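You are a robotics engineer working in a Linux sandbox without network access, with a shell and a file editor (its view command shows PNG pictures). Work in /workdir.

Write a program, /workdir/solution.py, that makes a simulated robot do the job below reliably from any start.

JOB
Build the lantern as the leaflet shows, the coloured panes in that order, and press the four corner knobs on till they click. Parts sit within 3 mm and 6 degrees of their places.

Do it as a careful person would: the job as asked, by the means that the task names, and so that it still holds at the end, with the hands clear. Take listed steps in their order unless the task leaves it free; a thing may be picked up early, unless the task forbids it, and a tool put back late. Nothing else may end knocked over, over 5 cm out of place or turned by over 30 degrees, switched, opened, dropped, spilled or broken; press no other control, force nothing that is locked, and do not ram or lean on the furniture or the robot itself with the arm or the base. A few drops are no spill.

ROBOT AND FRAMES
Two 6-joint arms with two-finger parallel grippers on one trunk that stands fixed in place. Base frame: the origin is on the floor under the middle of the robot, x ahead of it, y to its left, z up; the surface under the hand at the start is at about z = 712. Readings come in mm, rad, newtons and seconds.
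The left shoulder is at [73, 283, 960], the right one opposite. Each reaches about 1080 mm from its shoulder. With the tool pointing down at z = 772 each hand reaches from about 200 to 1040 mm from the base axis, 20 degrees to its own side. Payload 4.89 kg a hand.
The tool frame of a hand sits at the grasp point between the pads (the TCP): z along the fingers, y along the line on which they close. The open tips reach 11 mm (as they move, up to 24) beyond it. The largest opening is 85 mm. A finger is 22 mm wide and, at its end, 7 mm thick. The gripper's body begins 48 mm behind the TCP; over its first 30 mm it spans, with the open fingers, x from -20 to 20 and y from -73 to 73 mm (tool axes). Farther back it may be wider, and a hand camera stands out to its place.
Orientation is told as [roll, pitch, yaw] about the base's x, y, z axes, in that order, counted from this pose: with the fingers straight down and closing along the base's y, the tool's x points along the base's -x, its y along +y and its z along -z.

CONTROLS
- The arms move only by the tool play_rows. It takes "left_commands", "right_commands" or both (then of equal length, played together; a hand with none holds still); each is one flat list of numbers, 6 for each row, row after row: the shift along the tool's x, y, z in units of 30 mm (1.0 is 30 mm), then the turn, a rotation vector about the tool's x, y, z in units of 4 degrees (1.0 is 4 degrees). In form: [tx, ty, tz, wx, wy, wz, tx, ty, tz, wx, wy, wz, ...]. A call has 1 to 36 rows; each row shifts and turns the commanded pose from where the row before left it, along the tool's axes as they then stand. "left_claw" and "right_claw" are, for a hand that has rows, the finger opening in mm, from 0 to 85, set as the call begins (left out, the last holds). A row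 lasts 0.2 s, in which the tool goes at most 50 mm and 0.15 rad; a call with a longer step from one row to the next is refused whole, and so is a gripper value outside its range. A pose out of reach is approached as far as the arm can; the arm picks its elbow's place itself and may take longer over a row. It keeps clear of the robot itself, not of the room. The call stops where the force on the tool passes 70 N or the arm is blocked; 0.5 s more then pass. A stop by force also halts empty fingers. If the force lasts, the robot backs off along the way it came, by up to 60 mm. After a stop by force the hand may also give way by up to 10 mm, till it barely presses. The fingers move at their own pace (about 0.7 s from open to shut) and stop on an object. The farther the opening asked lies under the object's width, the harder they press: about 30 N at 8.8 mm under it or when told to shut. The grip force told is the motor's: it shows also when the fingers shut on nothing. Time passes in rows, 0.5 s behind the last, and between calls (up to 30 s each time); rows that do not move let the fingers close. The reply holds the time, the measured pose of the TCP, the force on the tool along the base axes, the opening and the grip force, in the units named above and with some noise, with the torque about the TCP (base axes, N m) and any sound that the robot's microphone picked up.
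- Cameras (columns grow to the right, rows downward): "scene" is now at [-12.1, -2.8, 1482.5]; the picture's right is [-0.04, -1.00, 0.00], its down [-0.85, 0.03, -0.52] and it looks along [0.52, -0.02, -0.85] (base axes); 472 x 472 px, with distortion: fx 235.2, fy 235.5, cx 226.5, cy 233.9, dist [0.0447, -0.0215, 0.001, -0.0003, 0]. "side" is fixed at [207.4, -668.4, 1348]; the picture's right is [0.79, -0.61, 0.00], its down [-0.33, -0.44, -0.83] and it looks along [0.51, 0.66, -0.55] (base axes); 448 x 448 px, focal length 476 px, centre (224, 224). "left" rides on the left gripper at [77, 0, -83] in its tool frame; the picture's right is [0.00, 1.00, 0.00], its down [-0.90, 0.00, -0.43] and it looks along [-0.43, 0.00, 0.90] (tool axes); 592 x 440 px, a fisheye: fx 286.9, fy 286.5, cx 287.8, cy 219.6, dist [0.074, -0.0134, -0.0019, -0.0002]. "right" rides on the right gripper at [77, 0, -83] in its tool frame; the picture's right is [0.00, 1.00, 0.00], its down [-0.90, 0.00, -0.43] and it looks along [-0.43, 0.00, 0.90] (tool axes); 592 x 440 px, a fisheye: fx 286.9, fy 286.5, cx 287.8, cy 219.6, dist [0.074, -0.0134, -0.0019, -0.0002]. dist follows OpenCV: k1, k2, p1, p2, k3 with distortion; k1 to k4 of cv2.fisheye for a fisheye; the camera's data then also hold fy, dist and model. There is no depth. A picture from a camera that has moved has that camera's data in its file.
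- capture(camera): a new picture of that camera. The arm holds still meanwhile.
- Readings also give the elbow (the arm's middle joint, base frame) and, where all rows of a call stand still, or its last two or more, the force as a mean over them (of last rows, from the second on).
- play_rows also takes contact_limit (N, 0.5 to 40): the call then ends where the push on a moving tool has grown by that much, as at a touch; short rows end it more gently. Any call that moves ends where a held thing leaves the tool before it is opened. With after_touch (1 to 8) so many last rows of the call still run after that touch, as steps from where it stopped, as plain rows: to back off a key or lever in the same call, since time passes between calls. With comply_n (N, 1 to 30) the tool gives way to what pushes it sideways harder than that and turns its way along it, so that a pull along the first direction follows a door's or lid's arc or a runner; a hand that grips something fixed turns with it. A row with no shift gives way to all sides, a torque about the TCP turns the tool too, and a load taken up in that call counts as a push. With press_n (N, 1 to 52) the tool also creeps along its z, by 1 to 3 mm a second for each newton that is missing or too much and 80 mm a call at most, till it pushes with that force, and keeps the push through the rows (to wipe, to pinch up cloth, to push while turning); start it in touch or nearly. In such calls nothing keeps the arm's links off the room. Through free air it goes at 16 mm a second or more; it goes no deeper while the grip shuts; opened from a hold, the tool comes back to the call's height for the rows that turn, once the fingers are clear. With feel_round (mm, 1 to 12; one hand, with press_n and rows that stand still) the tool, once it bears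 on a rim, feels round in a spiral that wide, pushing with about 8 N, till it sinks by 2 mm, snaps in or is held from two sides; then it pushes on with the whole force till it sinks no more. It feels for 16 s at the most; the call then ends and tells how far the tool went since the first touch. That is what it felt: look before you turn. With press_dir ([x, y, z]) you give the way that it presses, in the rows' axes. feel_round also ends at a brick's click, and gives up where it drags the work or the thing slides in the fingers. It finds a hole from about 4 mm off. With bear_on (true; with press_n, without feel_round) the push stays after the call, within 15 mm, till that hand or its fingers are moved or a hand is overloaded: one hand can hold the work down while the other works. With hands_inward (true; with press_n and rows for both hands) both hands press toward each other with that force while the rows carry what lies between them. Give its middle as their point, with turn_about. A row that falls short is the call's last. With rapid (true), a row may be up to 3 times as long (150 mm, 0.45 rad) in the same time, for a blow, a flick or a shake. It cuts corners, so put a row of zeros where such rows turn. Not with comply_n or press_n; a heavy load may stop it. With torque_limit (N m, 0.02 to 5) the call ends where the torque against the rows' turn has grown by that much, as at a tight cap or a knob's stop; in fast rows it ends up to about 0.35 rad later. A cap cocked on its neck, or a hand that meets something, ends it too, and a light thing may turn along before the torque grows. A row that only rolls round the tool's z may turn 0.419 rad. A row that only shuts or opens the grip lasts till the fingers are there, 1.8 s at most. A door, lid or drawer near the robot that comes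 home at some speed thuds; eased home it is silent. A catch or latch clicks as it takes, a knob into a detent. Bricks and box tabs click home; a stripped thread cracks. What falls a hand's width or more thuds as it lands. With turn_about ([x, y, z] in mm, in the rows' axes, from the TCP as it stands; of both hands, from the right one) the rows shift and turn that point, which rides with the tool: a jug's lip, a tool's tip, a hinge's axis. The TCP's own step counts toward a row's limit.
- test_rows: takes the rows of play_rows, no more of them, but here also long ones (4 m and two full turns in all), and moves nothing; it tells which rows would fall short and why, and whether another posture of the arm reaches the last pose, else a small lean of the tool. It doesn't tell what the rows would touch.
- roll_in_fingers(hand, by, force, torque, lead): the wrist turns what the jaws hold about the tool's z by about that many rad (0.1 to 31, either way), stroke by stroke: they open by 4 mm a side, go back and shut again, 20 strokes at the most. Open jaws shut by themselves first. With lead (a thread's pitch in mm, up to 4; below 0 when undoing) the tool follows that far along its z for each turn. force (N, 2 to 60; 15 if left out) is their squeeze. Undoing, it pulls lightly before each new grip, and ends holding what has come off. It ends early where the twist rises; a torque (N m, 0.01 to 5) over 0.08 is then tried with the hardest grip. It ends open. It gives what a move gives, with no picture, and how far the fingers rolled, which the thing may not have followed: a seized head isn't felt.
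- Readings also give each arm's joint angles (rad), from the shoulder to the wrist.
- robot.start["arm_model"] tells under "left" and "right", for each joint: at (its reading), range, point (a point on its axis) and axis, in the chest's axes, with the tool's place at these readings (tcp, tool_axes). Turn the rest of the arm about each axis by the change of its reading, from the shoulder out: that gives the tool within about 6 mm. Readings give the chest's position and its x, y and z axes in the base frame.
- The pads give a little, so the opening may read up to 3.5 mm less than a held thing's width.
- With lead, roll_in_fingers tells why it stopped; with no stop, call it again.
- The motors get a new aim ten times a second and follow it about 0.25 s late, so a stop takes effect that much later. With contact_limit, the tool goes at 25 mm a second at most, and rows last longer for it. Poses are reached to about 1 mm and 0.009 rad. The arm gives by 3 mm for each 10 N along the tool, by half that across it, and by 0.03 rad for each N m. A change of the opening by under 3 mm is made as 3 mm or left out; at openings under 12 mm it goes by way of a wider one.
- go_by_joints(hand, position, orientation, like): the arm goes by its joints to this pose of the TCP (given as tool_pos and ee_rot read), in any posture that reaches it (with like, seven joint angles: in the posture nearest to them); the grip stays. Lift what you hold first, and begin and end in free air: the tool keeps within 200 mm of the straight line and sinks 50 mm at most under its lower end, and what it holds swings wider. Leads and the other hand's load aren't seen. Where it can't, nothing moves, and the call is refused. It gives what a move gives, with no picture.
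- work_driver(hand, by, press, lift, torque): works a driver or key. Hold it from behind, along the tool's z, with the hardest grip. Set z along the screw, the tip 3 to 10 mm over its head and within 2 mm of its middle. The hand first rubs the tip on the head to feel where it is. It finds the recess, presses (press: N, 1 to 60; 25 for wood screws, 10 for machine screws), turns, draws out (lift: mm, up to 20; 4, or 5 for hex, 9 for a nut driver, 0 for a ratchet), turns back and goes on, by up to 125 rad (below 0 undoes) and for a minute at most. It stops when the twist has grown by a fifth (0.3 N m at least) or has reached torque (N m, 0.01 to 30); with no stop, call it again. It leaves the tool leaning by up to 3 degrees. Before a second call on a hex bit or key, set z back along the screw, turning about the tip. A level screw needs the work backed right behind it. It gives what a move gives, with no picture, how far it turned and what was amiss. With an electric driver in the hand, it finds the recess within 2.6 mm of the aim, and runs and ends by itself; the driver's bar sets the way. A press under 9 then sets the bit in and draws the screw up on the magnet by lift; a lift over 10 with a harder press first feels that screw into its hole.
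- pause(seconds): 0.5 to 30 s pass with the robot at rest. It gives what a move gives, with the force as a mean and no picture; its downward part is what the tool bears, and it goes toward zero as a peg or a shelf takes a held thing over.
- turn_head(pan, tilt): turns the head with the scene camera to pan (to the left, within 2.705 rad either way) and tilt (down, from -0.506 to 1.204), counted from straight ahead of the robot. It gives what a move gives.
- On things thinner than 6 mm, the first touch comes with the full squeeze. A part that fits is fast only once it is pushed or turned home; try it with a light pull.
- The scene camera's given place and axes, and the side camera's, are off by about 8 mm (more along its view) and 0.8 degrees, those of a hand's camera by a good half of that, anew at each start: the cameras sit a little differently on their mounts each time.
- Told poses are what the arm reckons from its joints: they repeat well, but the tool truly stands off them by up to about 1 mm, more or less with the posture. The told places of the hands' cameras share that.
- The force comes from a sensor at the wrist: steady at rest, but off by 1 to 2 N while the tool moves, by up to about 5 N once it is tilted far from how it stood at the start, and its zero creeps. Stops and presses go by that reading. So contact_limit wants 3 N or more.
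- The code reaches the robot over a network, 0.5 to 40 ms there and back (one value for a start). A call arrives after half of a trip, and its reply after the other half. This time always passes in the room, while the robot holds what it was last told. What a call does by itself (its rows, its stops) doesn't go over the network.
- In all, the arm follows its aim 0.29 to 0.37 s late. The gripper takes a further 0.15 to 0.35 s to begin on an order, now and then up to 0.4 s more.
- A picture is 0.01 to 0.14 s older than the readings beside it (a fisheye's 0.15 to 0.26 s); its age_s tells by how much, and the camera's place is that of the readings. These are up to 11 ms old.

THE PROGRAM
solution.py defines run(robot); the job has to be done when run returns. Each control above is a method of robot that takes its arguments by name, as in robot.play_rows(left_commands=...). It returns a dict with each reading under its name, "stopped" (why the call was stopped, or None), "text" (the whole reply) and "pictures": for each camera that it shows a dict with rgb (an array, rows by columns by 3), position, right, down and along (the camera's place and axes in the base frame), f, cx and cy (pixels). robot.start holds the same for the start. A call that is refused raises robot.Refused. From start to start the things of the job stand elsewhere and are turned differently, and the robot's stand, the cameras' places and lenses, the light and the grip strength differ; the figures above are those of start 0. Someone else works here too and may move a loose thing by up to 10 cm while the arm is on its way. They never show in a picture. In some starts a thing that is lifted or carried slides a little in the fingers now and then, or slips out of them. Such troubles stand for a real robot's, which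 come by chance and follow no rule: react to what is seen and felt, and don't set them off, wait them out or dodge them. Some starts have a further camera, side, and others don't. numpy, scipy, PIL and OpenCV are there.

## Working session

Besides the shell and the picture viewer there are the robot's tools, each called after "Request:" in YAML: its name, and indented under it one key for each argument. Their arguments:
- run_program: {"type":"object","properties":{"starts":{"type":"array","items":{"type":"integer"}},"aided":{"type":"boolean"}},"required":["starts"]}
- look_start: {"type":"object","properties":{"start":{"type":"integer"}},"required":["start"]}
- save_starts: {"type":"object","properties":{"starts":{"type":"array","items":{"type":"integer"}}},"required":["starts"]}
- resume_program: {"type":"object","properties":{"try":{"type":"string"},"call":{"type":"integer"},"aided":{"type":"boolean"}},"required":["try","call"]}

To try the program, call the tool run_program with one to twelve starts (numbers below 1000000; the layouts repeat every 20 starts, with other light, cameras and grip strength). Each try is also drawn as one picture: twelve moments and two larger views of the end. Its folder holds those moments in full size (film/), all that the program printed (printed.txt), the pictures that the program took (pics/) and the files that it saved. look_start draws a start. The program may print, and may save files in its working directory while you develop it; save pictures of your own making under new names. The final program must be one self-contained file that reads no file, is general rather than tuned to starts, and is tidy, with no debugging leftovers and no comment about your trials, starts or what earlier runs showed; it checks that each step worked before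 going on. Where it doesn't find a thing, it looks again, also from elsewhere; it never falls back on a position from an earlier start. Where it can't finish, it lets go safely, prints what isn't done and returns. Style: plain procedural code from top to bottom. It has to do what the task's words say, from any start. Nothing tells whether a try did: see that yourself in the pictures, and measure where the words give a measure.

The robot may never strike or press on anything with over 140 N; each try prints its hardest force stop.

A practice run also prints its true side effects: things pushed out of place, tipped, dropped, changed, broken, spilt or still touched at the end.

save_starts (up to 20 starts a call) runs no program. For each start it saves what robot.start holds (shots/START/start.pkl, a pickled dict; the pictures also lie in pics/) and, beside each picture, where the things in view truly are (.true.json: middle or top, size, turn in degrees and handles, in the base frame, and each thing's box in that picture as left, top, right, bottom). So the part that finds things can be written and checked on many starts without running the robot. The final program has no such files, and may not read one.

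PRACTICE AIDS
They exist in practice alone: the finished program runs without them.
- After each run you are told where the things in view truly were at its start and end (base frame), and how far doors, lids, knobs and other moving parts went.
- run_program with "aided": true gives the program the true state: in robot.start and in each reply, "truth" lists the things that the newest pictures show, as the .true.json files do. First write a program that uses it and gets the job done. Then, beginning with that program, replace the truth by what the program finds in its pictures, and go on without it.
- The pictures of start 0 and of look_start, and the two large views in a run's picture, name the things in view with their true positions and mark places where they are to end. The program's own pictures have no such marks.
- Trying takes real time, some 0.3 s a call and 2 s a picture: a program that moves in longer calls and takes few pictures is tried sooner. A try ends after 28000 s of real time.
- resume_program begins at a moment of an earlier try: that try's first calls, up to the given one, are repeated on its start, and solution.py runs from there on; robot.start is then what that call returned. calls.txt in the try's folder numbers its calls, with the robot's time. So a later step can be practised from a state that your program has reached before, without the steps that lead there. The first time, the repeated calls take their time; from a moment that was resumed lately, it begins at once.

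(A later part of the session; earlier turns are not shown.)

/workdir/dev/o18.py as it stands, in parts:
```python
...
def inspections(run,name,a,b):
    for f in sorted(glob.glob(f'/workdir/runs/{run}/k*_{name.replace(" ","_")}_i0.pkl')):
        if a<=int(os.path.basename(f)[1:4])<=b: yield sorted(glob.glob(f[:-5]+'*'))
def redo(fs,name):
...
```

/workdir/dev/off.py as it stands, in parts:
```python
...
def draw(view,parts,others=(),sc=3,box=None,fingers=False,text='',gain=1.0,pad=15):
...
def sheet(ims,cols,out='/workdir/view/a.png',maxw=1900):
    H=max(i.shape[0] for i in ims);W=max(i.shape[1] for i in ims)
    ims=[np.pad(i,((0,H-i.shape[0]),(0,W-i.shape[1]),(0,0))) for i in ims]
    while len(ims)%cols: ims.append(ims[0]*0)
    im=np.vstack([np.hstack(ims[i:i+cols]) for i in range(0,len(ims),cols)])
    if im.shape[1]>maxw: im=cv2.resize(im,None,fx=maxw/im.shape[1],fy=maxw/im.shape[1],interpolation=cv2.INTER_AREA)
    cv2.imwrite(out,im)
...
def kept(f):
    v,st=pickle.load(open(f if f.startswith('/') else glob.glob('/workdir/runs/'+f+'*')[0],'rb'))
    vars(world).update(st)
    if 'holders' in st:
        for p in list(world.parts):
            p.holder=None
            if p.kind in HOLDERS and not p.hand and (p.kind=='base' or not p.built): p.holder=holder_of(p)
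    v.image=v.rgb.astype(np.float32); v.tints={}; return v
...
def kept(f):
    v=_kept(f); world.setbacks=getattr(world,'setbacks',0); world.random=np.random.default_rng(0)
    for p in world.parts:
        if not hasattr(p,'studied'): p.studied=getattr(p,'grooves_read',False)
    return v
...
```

Request:
run_program:
  starts: [58,54,57,40,44,72,79,63]
  aided: true

```text
start 58: the program ran to its end; ended at 3984 s after 1771 calls; force stops 0; side effects: none; picture: runs/028_start58/film.png
truly, at the start (base frame, mm): grooved lantern post middle [725.0, 230.0, 778.0], turned -90.0 degrees; grooved lantern post middle [725.0, 160.0, 778.0], turned -90.0 degrees; grooved lantern post middle [650.0, 230.0, 778.0], turned 0.0 degrees; grooved lantern post middle [650.0, 160.0, 778.0], turned 0.0 degrees; red resin pane middle [729.0, -405.0, 763.0], turned -90.0 degrees; yellow resin pane middle [659.0, -270.0, 763.0], turned -90.0 degrees; green resin pane middle [729.0, -270.0, 763.0], turned -90.0 degrees; blue resin pane middle [659.0, -405.0, 763.0], turned -90.0 degrees; battery tea light middle [478.0, 38.0, 736.0], turned 151.0 degrees; lantern top frame middle [540.0, -270.0, 730.0], turned -90.0 degrees; copper lantern roof middle [593.0, -485.0, 744.0], turned -152.0 degrees; corner knob middle [605.0, 166.0, 728.0], turned 102.0 degrees; corner knob middle [545.0, 171.0, 728.0], turned -66.0 degrees; corner knob middle [574.0, 71.0, 728.0], turned -151.0 degrees; corner knob middle [732.0, -190.0, 728.0], turned -158.0 degrees; felt pen middle [963.0, 186.0, 1010.0], turned -100.0 degrees
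truly, at the end (base frame, mm): grooved lantern post middle [608.0, -148.0, 782.0], turned -180.0 degrees; grooved lantern post middle [702.0, -147.0, 783.0], turned -86.0 degrees; grooved lantern post middle [702.0, -53.0, 782.0], turned -1.0 degrees; grooved lantern post middle [608.0, -54.0, 782.0], turned 90.0 degrees; red resin pane middle [608.0, -102.0, 779.0], turned -90.0 degrees; yellow resin pane middle [655.0, -148.0, 779.0], turned -180.0 degrees; green resin pane middle [701.0, -100.0, 779.0], turned -90.0 degrees; blue resin pane middle [654.0, -54.0, 779.0], turned -179.0 degrees; battery tea light middle [655.0, -101.0, 747.0], turned 101.0 degrees; lantern top frame middle [655.0, -100.0, 831.0], turned -179.0 degrees; copper lantern roof middle [744.0, -92.0, 754.0], turned 172.0 degrees; corner knob middle [608.0, -148.0, 845.0], turned 86.0 degrees; corner knob middle [702.0, -147.0, 845.0], turned -77.0 degrees; corner knob middle [608.0, -54.0, 845.0], turned -168.0 degrees; corner knob middle [702.0, -53.0, 845.0], turned 145.0 degrees
truly, parts that move: left desk unit top drawer slides from 0 (shut) to 313 (open) mm: 0 at the start, 0 to 0 on the way, 0 at the end; middle desk unit top drawer slides from 0 (shut) to 313 (open) mm: 0 at the start, 0 to 0 on the way, 0 at the end
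Stopped: a roof would not go into its place
Not built in: 1 x roof

start 54: the program ran to its end; ended at 3670 s after 1496 calls; force stops 0; side effects: none; picture: runs/028_start54/film.png
truly, at the start (base frame, mm): grooved lantern post middle [675.0, 280.0, 778.0], turned -90.0 degrees; grooved lantern post middle [675.0, 210.0, 778.0], turned -90.0 degrees; grooved lantern post middle [600.0, 280.0, 778.0], turned 0.0 degrees; grooved lantern post middle [600.0, 210.0, 778.0], turned 0.0 degrees; red resin pane middle [679.0, -355.0, 763.0], turned -90.0 degrees; yellow resin pane middle [609.0, -220.0, 763.0], turned -90.0 degrees; green resin pane middle [679.0, -220.0, 763.0], turned -90.0 degrees; blue resin pane middle [609.0, -355.0, 763.0], turned -90.0 degrees; battery tea light middle [532.0, 141.0, 736.0], turned 18.0 degrees; lantern top frame middle [490.0, -220.0, 730.0], turned -90.0 degrees; copper lantern roof middle [428.0, -353.0, 744.0], turned 179.0 degrees; corner knob middle [572.0, 326.0, 728.0], turned 62.0 degrees; corner knob middle [622.0, 326.0, 728.0], turned 104.0 degrees; corner knob middle [599.0, 59.0, 728.0], turned -132.0 degrees; corner knob middle [441.0, 297.0, 728.0], turned 65.0 degrees; twine roll middle [923.0, -161.0, 1034.0], turned -90.0 degrees
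truly, at the end (base frame, mm): grooved lantern post middle [558.0, -97.0, 782.0], turned 180.0 degrees; grooved lantern post middle [652.0, -97.0, 782.0], turned -90.0 degrees; grooved lantern post middle [652.0, -3.0, 782.0], turned -2.0 degrees; grooved lantern post middle [558.0, -3.0, 782.0], turned 90.0 degrees; red resin pane middle [558.0, -51.0, 779.0], turned -90.0 degrees; yellow resin pane middle [605.0, -98.0, 779.0], turned 0.0 degrees; green resin pane middle [651.0, -51.0, 779.0], turned -90.0 degrees; blue resin pane middle [604.0, -3.0, 779.0], turned 180.0 degrees; battery tea light middle [605.0, -50.0, 747.0], turned -24.0 degrees; lantern top frame middle [605.0, -50.0, 830.0], turned 0.0 degrees; copper lantern roof middle [568.0, -226.0, 739.0], turned 115.0 degrees; corner knob middle [652.0, -3.0, 845.0], turned 46.0 degrees; corner knob middle [558.0, -97.0, 845.0], turned 29.0 degrees; corner knob middle [652.0, -97.0, 845.0], turned -115.0 degrees; corner knob middle [558.0, -3.0, 845.0], turned 50.0 degrees
Stopped: no roof is to be seen
Not built in: 1 x roof

start 57: the program ran to its end; ended at 3659 s after 1210 calls; force stops 0; side effects: none; picture: runs/028_start57/film.png
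truly, at the start (base frame, mm): grooved lantern post middle [725.0, 280.0, 778.0], turned -90.0 degrees; grooved lantern post middle [725.0, 210.0, 778.0], turned -90.0 degrees; grooved lantern post middle [650.0, 280.0, 778.0], turned 0.0 degrees; grooved lantern post middle [650.0, 210.0, 778.0], turned 0.0 degrees; red resin pane middle [729.0, -355.0, 763.0], turned -90.0 degrees; yellow resin pane middle [659.0, -220.0, 763.0], turned -90.0 degrees; green resin pane middle [729.0, -220.0, 763.0], turned -90.0 degrees; blue resin pane middle [659.0, -355.0, 763.0], turned -90.0 degrees; battery tea light middle [587.0, 93.0, 736.0], turned 81.0 degrees; lantern top frame middle [540.0, -220.0, 730.0], turned -90.0 degrees; copper lantern roof middle [498.0, -409.0, 744.0], turned 155.0 degrees; corner knob middle [666.0, 319.0, 728.0], turned -108.0 degrees; corner knob middle [604.0, 212.0, 728.0], turned 160.0 degrees; corner knob middle [461.0, 249.0, 722.0], turned 166.0 degrees; corner knob middle [643.0, 103.0, 728.0], turned -168.0 degrees; felt pen middle [963.0, 236.0, 1010.0], turned -100.0 degrees
truly, at the end (base frame, mm): grooved lantern post middle [608.0, -98.0, 782.0], turned -179.0 degrees; grooved lantern post middle [702.0, -97.0, 783.0], turned -89.0 degrees; grooved lantern post middle [701.0, -3.0, 782.0], turned 0.0 degrees; grooved lantern post middle [606.0, -4.0, 783.0], turned 91.0 degrees; red resin pane middle [607.0, -51.0, 779.0], turned -89.0 degrees; yellow resin pane middle [655.0, -98.0, 779.0], turned -179.0 degrees; green resin pane middle [702.0, -51.0, 779.0], turned -89.0 degrees; blue resin pane middle [654.0, -3.0, 779.0], turned -180.0 degrees; battery tea light middle [654.0, -51.0, 747.0], turned 35.0 degrees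; lantern top frame middle [654.0, -50.0, 831.0], turned -90.0 degrees; copper lantern roof middle [498.0, -409.0, 744.0], turned 155.0 degrees; corner knob middle [608.0, -98.0, 845.0], turned 148.0 degrees; corner knob middle [701.0, -3.0, 845.0], turned 149.0 degrees; corner knob middle [702.0, -97.0, 845.0], turned 139.0 degrees; corner knob middle [714.0, 40.0, 727.0], turned -35.0 degrees
truly, parts that move: middle desk unit top drawer slides from 0 (shut) to 313 (open) mm: 0 at the start, 0 to 0 on the way, 0 at the end
Stopped: a knob would not go into its place
Not built in: 1 x roof, 1 x knob

start 40: the program ran to its end; ended at 1252 s after 700 calls; force stops 0; side effects: none; picture: runs/028_start40/film.png
truly, at the start (base frame, mm): grooved lantern post middle [775.0, 280.0, 778.0], turned -90.0 degrees; grooved lantern post middle [775.0, 210.0, 778.0], turned -90.0 degrees; grooved lantern post middle [700.0, 280.0, 778.0], turned 0.0 degrees; grooved lantern post middle [700.0, 210.0, 778.0], turned 0.0 degrees; red resin pane middle [779.0, -355.0, 763.0], turned -90.0 degrees; yellow resin pane middle [709.0, -220.0, 763.0], turned -90.0 degrees; green resin pane middle [779.0, -220.0, 763.0], turned -90.0 degrees; blue resin pane middle [709.0, -355.0, 763.0], turned -90.0 degrees; battery tea light middle [519.0, -17.0, 735.0], turned -168.0 degrees; lantern top frame middle [590.0, -220.0, 730.0], turned -90.0 degrees; copper lantern roof middle [627.0, -359.0, 744.0], turned -115.0 degrees; corner knob middle [707.0, 165.0, 728.0], turned 160.0 degrees; corner knob middle [570.0, 167.0, 728.0], turned -77.0 degrees; corner knob middle [817.0, 213.0, 722.0], turned -170.0 degrees; corner knob middle [565.0, 264.0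, 728.0], turned -115.0 degrees; felt pen middle [1013.0, 236.0, 1010.0], turned -100.0 degrees
truly, at the end (base frame, mm): grooved lantern post middle [658.0, -97.0, 782.0], turned -180.0 degrees; grooved lantern post middle [752.0, -97.0, 782.0], turned -91.0 degrees; grooved lantern post middle [752.0, -3.0, 782.0], turned 0.0 degrees; grooved lantern post middle [658.0, -3.0, 782.0], turned 90.0 degrees; red resin pane middle [658.0, -49.0, 779.0], turned -90.0 degrees; yellow resin pane middle [705.0, -97.0, 779.0], turned -180.0 degrees; green resin pane middle [752.0, -50.0, 779.0], turned -90.0 degrees; blue resin pane middle [704.0, -2.0, 779.0], turned 180.0 degrees; battery tea light middle [704.0, -50.0, 747.0], turned -176.0 degrees; lantern top frame middle [705.0, -50.0, 831.0], turned 0.0 degrees; copper lantern roof middle [706.0, -49.0, 854.0], turned -90.0 degrees; corner knob middle [753.0, -3.0, 845.0], turned -170.0 degrees; corner knob middle [658.0, -3.0, 845.0], turned -76.0 degrees; corner knob middle [658.0, -97.0, 845.0], turned -117.0 degrees; corner knob middle [752.0, -97.0, 845.0], turned -141.0 degrees
truly, parts that move: middle desk unit top drawer slides from 0 (shut) to 313 (open) mm: 0 at the start, 0 to 0 on the way, 0 at the end
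The lantern is built.

start 44: the program ran to its end; ended at 1578 s after 831 calls; force stops 0; side effects: none; picture: runs/028_start44/film.png
truly, at the start (base frame, mm): grooved lantern post middle [675.0, 280.0, 778.0], turned -90.0 degrees; grooved lantern post middle [675.0, 210.0, 778.0], turned -90.0 degrees; grooved lantern post middle [600.0, 280.0, 778.0], turned 0.0 degrees; grooved lantern post middle [600.0, 210.0, 778.0], turned 0.0 degrees; red resin pane middle [679.0, -355.0, 763.0], turned -90.0 degrees; yellow resin pane middle [609.0, -220.0, 763.0], turned -90.0 degrees; green resin pane middle [679.0, -220.0, 763.0], turned -90.0 degrees; blue resin pane middle [609.0, -355.0, 763.0], turned -90.0 degrees; battery tea light middle [437.0, 12.0, 736.0], turned 96.0 degrees; lantern top frame middle [490.0, -220.0, 730.0], turned -90.0 degrees; copper lantern roof middle [443.0, -100.0, 744.0], turned 93.0 degrees; corner knob middle [413.0, 327.0, 722.0], turned 60.0 degrees; corner knob middle [597.0, 325.0, 728.0], turned 45.0 degrees; corner knob middle [718.0, 219.0, 722.0], turned 96.0 degrees; corner knob middle [549.0, 203.0, 728.0], turned 112.0 degrees; jute pouch middle [935.0, -392.0, 1022.0], turned -90.0 degrees
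truly, at the end (base frame, mm): grooved lantern post middle [558.0, -97.0, 782.0], turned 180.0 degrees; grooved lantern post middle [652.0, -97.0, 782.0], turned -90.0 degrees; grooved lantern post middle [652.0, -3.0, 782.0], turned 0.0 degrees; grooved lantern post middle [558.0, -3.0, 782.0], turned 90.0 degrees; red resin pane middle [557.0, -50.0, 779.0], turned -90.0 degrees; yellow resin pane middle [605.0, -98.0, 779.0], turned 0.0 degrees; green resin pane middle [653.0, -50.0, 779.0], turned -90.0 degrees; blue resin pane middle [605.0, -3.0, 779.0], turned -180.0 degrees; battery tea light middle [605.0, -50.0, 747.0], turned 48.0 degrees; lantern top frame middle [605.0, -50.0, 830.0], turned 0.0 degrees; copper lantern roof middle [372.0, -161.0, 733.0], turned -160.0 degrees; corner knob middle [652.0, -3.0, 845.0], turned -149.0 degrees; corner knob middle [652.0, -97.0, 845.0], turned 60.0 degrees; corner knob middle [558.0, -97.0, 845.0], turned 49.0 degrees; corner knob middle [558.0, -3.0, 845.0], turned 97.0 degrees
truly, parts that move: middle desk unit top drawer slides from 0 (shut) to 313 (open) mm: 0 at the start, 0 to 0 on the way, 0 at the end
Stopped: no roof is to be seen
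Not built in: 1 x roof

start 72: the program ran to its end; ended at 1811 s after 630 calls; force stops 0; side effects: none; picture: runs/028_start72/film.png
truly, at the start (base frame, mm): grooved lantern post middle [725.0, 230.0, 778.0], turned -90.0 degrees; grooved lantern post middle [725.0, 160.0, 778.0], turned -90.0 degrees; grooved lantern post middle [650.0, 230.0, 778.0], turned 0.0 degrees; grooved lantern post middle [650.0, 160.0, 778.0], turned 0.0 degrees; red resin pane middle [729.0, -405.0, 763.0], turned -90.0 degrees; yellow resin pane middle [659.0, -270.0, 763.0], turned -90.0 degrees; green resin pane middle [729.0, -270.0, 763.0], turned -90.0 degrees; blue resin pane middle [659.0, -405.0, 763.0], turned -90.0 degrees; battery tea light middle [633.0, 26.0, 736.0], turned 76.0 degrees; lantern top frame middle [540.0, -270.0, 730.0], turned -90.0 degrees; copper lantern roof middle [519.0, -118.0, 744.0], turned -142.0 degrees; corner knob middle [521.0, 71.0, 728.0], turned -62.0 degrees; corner knob middle [463.0, -45.0, 722.0], turned 98.0 degrees; corner knob middle [598.0, 182.0, 728.0], turned -105.0 degrees; corner knob middle [504.0, 32.0, 728.0], turned 69.0 degrees; lantern project board middle [615.0, -100.0, 724.0], turned -90.0 degrees
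truly, at the end (base frame, mm): grooved lantern post middle [608.0, -147.0, 783.0], turned -177.0 degrees; grooved lantern post middle [707.0, -147.0, 783.0], turned -90.0 degrees; grooved lantern post middle [706.0, -54.0, 783.0], turned 0.0 degrees; grooved lantern post middle [608.0, -53.0, 782.0], turned 90.0 degrees; red resin pane middle [608.0, -99.0, 779.0], turned 89.0 degrees; yellow resin pane middle [656.0, -146.0, 779.0], turned 180.0 degrees; green resin pane middle [706.0, -100.0, 779.0], turned -90.0 degrees; blue resin pane middle [655.0, -53.0, 779.0], turned 180.0 degrees; battery tea light middle [655.0, -101.0, 747.0], turned 45.0 degrees; lantern top frame middle [642.0, -180.0, 776.0], turned -170.0 degrees; copper lantern roof middle [519.0, -118.0, 744.0], turned -142.0 degrees; corner knob middle [521.0, 71.0, 728.0], turned -62.0 degrees; corner knob middle [463.0, -45.0, 722.0], turned 98.0 degrees; corner knob middle [598.0, 182.0, 728.0], turned -105.0 degrees; corner knob middle [504.0, 32.0, 728.0], turned 69.0 degrees
truly, parts that move: left desk unit top drawer slides from 0 (shut) to 313 (open) mm: 0 at the start, 0 to 0 on the way, 0 at the end; middle desk unit top drawer slides from 0 (shut) to 313 (open) mm: 0 at the start, 0 to 0 on the way, 0 at the end
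Stopped: a frame would not go into its place
Not built in: 1 x frame, 1 x roof, 4 x knob

start 79: the program ran to its end; ended at 996 s after 330 calls; force stops 0; side effects: none; picture: runs/028_start79/film.png
truly, at the start (base frame, mm): grooved lantern post middle [725.0, 330.0, 778.0], turned -90.0 degrees; grooved lantern post middle [725.0, 260.0, 778.0], turned -90.0 degrees; grooved lantern post middle [650.0, 330.0, 778.0], turned 0.0 degrees; grooved lantern post middle [650.0, 260.0, 778.0], turned 0.0 degrees; red resin pane middle [729.0, -305.0, 763.0], turned -90.0 degrees; yellow resin pane middle [659.0, -170.0, 763.0], turned -90.0 degrees; green resin pane middle [729.0, -170.0, 763.0], turned -90.0 degrees; blue resin pane middle [659.0, -305.0, 763.0], turned -90.0 degrees; battery tea light middle [616.0, 122.0, 736.0], turned -55.0 degrees; lantern top frame middle [540.0, -170.0, 730.0], turned -90.0 degrees; copper lantern roof middle [497.0, -363.0, 744.0], turned 136.0 degrees; corner knob middle [685.0, 152.0, 728.0], turned -106.0 degrees; corner knob middle [423.0, -44.0, 722.0], turned 29.0 degrees; corner knob middle [746.0, 418.0, 722.0], turned 13.0 degrees; corner knob middle [462.0, 96.0, 722.0], turned 126.0 degrees; felt pen middle [963.0, 286.0, 1010.0], turned -100.0 degrees
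truly, at the end (base frame, mm): grooved lantern post middle [606.0, -44.0, 783.0], turned -180.0 degrees; grooved lantern post middle [702.0, -48.0, 782.0], turned -90.0 degrees; grooved lantern post middle [702.0, 46.0, 782.0], turned 0.0 degrees; grooved lantern post middle [607.0, 46.0, 782.0], turned 91.0 degrees; red resin pane middle [729.0, -305.0, 763.0], turned -90.0 degrees; yellow resin pane middle [659.0, -170.0, 763.0], turned -90.0 degrees; green resin pane middle [729.0, -170.0, 763.0], turned -90.0 degrees; blue resin pane middle [640.0, -91.0, 734.0], turned -149.0 degrees; battery tea light middle [655.0, 0.0, 747.0], turned -101.0 degrees; lantern top frame middle [540.0, -170.0, 730.0], turned -90.0 degrees; copper lantern roof middle [497.0, -363.0, 744.0], turned 136.0 degrees; corner knob middle [685.0, 152.0, 728.0], turned -106.0 degrees; corner knob middle [423.0, -44.0, 722.0], turned 29.0 degrees; corner knob middle [746.0, 418.0, 722.0], turned 13.0 degrees; corner knob middle [462.0, 96.0, 722.0], turned 126.0 degrees
Stopped: a blue pane would not go into its place
Not built in: 1 x frame, 1 x blue pane, 1 x green pane, 1 x yellow pane, 1 x red pane, 1 x roof, 4 x knob

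start 63: the program ran to its end; ended at 820 s after 493 calls; force stops 0; side effects: none; picture: runs/028_start63/film.png
truly, at the start (base frame, mm): grooved lantern post middle [825.0, 130.0, 778.0], turned -90.0 degrees; grooved lantern post middle [825.0, 60.0, 778.0], turned -90.0 degrees; grooved lantern post middle [750.0, 130.0, 778.0], turned 0.0 degrees; grooved lantern post middle [750.0, 60.0, 778.0], turned 0.0 degrees; red resin pane middle [829.0, -505.0, 763.0], turned -90.0 degrees; yellow resin pane middle [759.0, -370.0, 763.0], turned -90.0 degrees; green resin pane middle [829.0, -370.0, 763.0], turned -90.0 degrees; blue resin pane middle [759.0, -505.0, 763.0], turned -90.0 degrees; battery tea light middle [662.0, -91.0, 736.0], turned 157.0 degrees; lantern top frame middle [640.0, -370.0, 730.0], turned -90.0 degrees; copper lantern roof middle [611.0, -493.0, 744.0], turned -56.0 degrees; corner knob middle [869.0, 156.0, 722.0], turned 13.0 degrees; corner knob middle [563.0, -40.0, 722.0], turned -178.0 degrees; corner knob middle [564.0, 17.0, 722.0], turned 41.0 degrees; corner knob middle [543.0, -128.0, 722.0], turned -117.0 degrees; lantern project board middle [715.0, -200.0, 724.0], turned -90.0 degrees
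truly, at the end (base frame, mm): grooved lantern post middle [707.0, -154.0, 782.0], turned 90.0 degrees; grooved lantern post middle [708.0, -248.0, 782.0], turned -179.0 degrees; grooved lantern post middle [802.0, -247.0, 782.0], turned -90.0 degrees; grooved lantern post middle [802.0, -152.0, 782.0], turned 1.0 degrees; red resin pane middle [707.0, -201.0, 779.0], turned 90.0 degrees; yellow resin pane middle [754.0, -247.0, 779.0], turned -179.0 degrees; green resin pane middle [802.0, -199.0, 779.0], turned -90.0 degrees; blue resin pane middle [755.0, -153.0, 779.0], turned 0.0 degrees; battery tea light middle [755.0, -200.0, 747.0], turned 154.0 degrees; lantern top frame middle [755.0, -200.0, 831.0], turned -179.0 degrees; copper lantern roof middle [756.0, -199.0, 854.0], turned 0.0 degrees; corner knob middle [707.0, -154.0, 845.0], turned -33.0 degrees; corner knob middle [802.0, -247.0, 845.0], turned -178.0 degrees; corner knob middle [708.0, -248.0, 845.0], turned 55.0 degrees; corner knob middle [802.0, -152.0, 845.0], turned -131.0 degrees; left desk unit top drawer middle [533.0, 383.0, 603.0], slid to 0.0 (shut 0.0, open 313.0)
truly, parts that move: left desk unit top drawer slides from 0 (shut) to 313 (open) mm: 0 at the start, 0 to 0 on the way, 0 at the end; middle desk unit top drawer slides from 0 (shut) to 313 (open) mm: 0 at the start, 0 to 0 on the way, 0 at the end
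The lantern is built.
```

```bash
cd /workdir; python3 dev/sum.py 028 | sed -E 's/ again@[0-9]+//g; s/(po|li|bl|gr|ye|re|fr|kn)[LR]1 //g' | cut -c1-420; grep -h DROPPED runs/028_start*/log.txt | sed 's/  */ /g' | cut -c1-100
```

```text
40: slid[0,0,3,0,1,0] SLIP@121 t90 relay@131 t90 t0 DROP li@239 t0 slid[-4,0,6,0,1,0] SLIP@410 t81 t0 * DROP kn@500 t81 relay@520 t81 t0 * * * roR1 slid[1,0,11,0,0,4] DONE 693 t 1233.1 cpu 214
44: slid[1,0,12,0,0,0] poR14 t2 * knL1(h0.33) * * t0 DROP kn@461 t108 relay@480 t81 t0 * DROP ro@578 UNFINISHED@829 no roof is to be seen
54: poL2 slid[0,0,3,0,0,0] yeL3 * t0 t0 * * * DROP ro@472 t119 noway@494 t119 noway@606 t119 noway@668 noway@882 t119 noway@1007 noway@1192 t119 noway@1198 UNFINISHED@1493 no roof is to be seen
57: poL2 SLIP@152 t0 SLIP@173 DROP fr@296 t69 t69 t69 t69 t66 t66 t66 t68 t68 t70 t73 t75 t174 frL3 slid[0,0,-3,0,0,0] * DROP kn@902 t81 noway@922 t0 noway@932 knR5(h0.34) * noway@978 * noway@1011 t81 noway@1020 t81 noway@1030 t81 noway@1040 t81 noway@1050 t81 noway@1060 t81 noway@1070 t81 noway@1080 t81 noway@1090 t81 noway@1100 t81 noway@1110 t81 noway@1120 t81 noway@1130 t81 noway@1140 t81 noway@1150 t81 noway@115
58: SLIP@99 t14 poR12 DROP po@201 t90 t0 t0 * * * knR2 * DROP ro@580 t39 noway@731 t39 noway@770 t39 noway@832 t39 noway@870 t39 noway@946 t39 noway@993 t39 noway@1005 t39 noway@1017 t39 noway@1096 t39 t39 noway@1361 t39 noway@1426 t39 noway@1477 t39 noway@1517 t39 noway@1529 t39 noway@1578 t39 noway@1671 t39 noway@1745 t39 noway@1757 t39 UNFINISHED@1769 a roof would not go into its place
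63: poR2 poR3 poL1(c0.44) DROP fr@282 t0 DROP fr@302 t0 * * * * roR1 DONE 484 t 797.9 cpu 84
72: poL2 poR3 poL2 DROP fr@292 t69 t69 t69 t69 t69 t69 t69 t69 t69 t69 t69 t69 t69 t69 t69 t69 t69 t69 t69 t69 UNFINISHED@629 a frame would not go into its place
79: DROP po@74 t0 slid[1,0,2,0,0,0] slid[0,0,22,0,0,0] DROP bl@204 t71 noway@214 t71 noway@220 t71 noway@226 t71 noway@232 t71 noway@238 t71 noway@244 t71 noway@250 t71 noway@256 t71 noway@262 t71 noway@268 t71 noway@274 t71 noway@280 t71 noway@286 t71 noway@292 t71 noway@298 t71 noway@304 t71 noway@310 t71 noway@316 t71 noway@322 t71 UNFINISHED@328 a blue pane would not go into its place
[239] DROPPED light [703.7 -50. 844.3 0.3 0.2 0. ] B [704.5 -50.3]
[500] DROPPED knob [642.9 41. 865.5 0.4 0.3 -17.9] B [704.6 -50.6]
[461] DROPPED knob [602.8 52.5 871.2 0.1 -0.2 -12.4] B [605.1 -50.3]
[578] DROPPED roof [549.2 -66.7 873.2 -0.1 -0.2 0.9] B [605.2 -49.2]
[472] DROPPED roof [577.5 -99.1 876.4 -0.3 -0.9 -0.3] B [605.9 -50.9]
[296] DROPPED frame [620.3 -99.9 869.6 -0.3 0.2 67.5] B [654.5 -51.2]
[902] DROPPED knob [650.3 91.8 856.7 -0.1 -0.2 1.1] B [655.1 -50.6]
[201] DROPPED post [ 684.4 102.3 837.2 -0.1 -0.4 -120.6] B [ 654.4 -101.2]
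[580] DROPPED roof [ 650.3 -148.4 873. 0.6 -0.2 82.2] B [ 654.7 -101.1]
[282] DROPPED frame [ 660.9 -348.3 861. 0.1 0.3 -13. ] B [ 754.1 -199.8]
[302] DROPPED frame [ 653.5 -346.1 852.8 0.2 0.1 77.3] B [ 754.1 -199.8]
[292] DROPPED frame [ 611.7 -190. 868.3 0.1 0.1 -48.5] B [ 655.9 -100.6]
[74] DROPPED post [703. -47.6 823.3 0.1 -0.1 -89.9] B [654.8 -0.5]
[204] DROPPED blue pane [ 657.1 -120.3 855.8 -0.3 0.1 43.2] B [655.2 -0.4]
```

```bash
cd /workdir; cat > /tmp/m1.py <<'E'
exec(open('/workdir/dev/o19.py').read())
ims=[]
for run,name,lo in (('028_start54','roof',472),('028_start44','roof',578),('028_start58','roof',700),('028_start72','frame',292),('028_start79','blue pane',204),('028_start57','knob',1015)):
    fs=next(inspections(run,name,lo,9999))
    for f in fs[:2]:
        v=kept(f); ims.append(draw(v,[],sc=1,text=run[4:]))
sheet(ims,4)
E
timeout 300 python3 -u /tmp/m1.py
```

```text
Traceback (most recent call last):
  File "/tmp/m1.py", line 4, in <module>
    fs=next(inspections(run,name,lo,9999))
StopIteration
```

View /workdir/view/a.png

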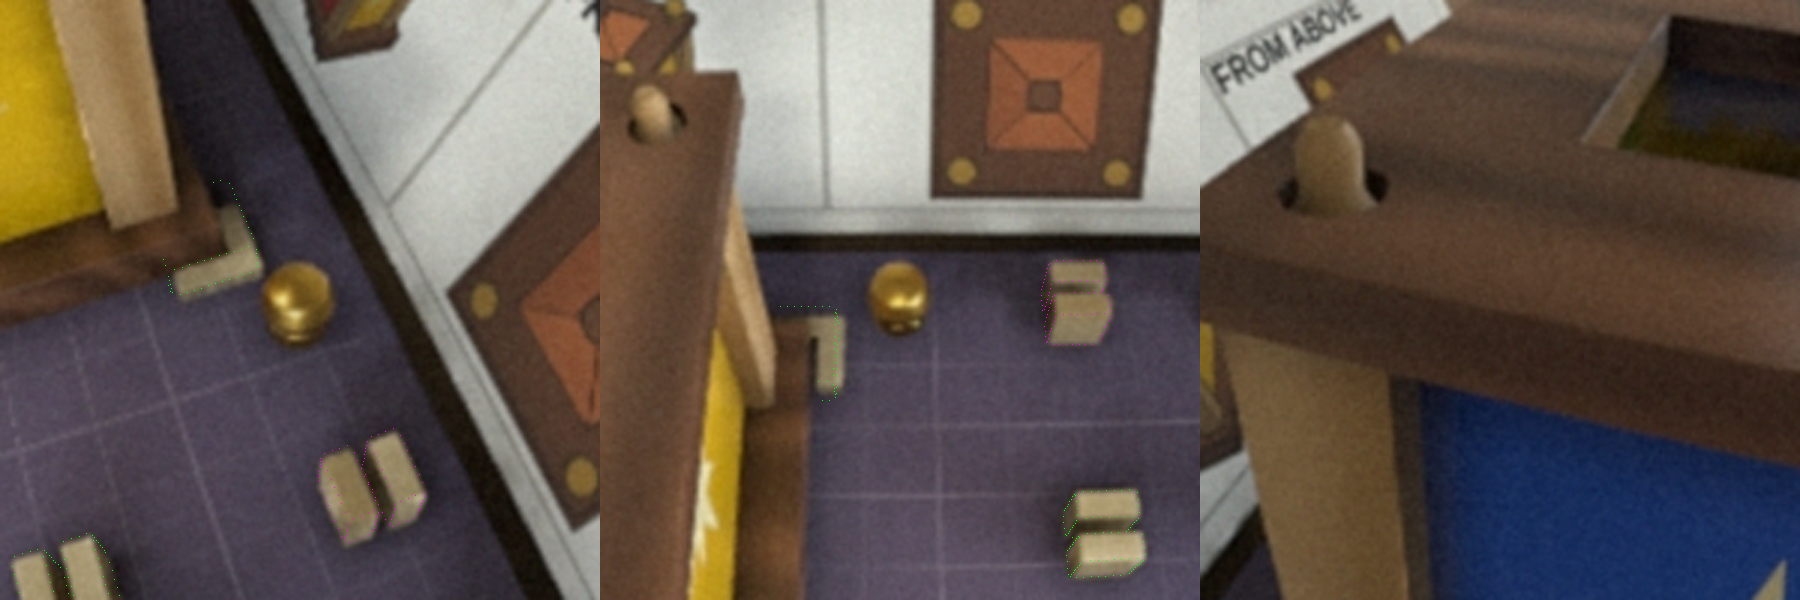

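```bash
cd /workdir; sed -i 's/int(os.path.basename(f)\[1:4\])/int(os.path.basename(f)[1:].split("_")[0])/; s/k\*_{name.replace(" ","_")}_i0.pkl'"'"'))/k*_{name.replace(" ","_")}_i0.pkl'"'"'),key=lambda f:int(os.path.basename(f)[1:].split("_")[0]))/' dev/o18.py; timeout 300 python3 -u /tmp/m1.py
```

```text
(no output)
```

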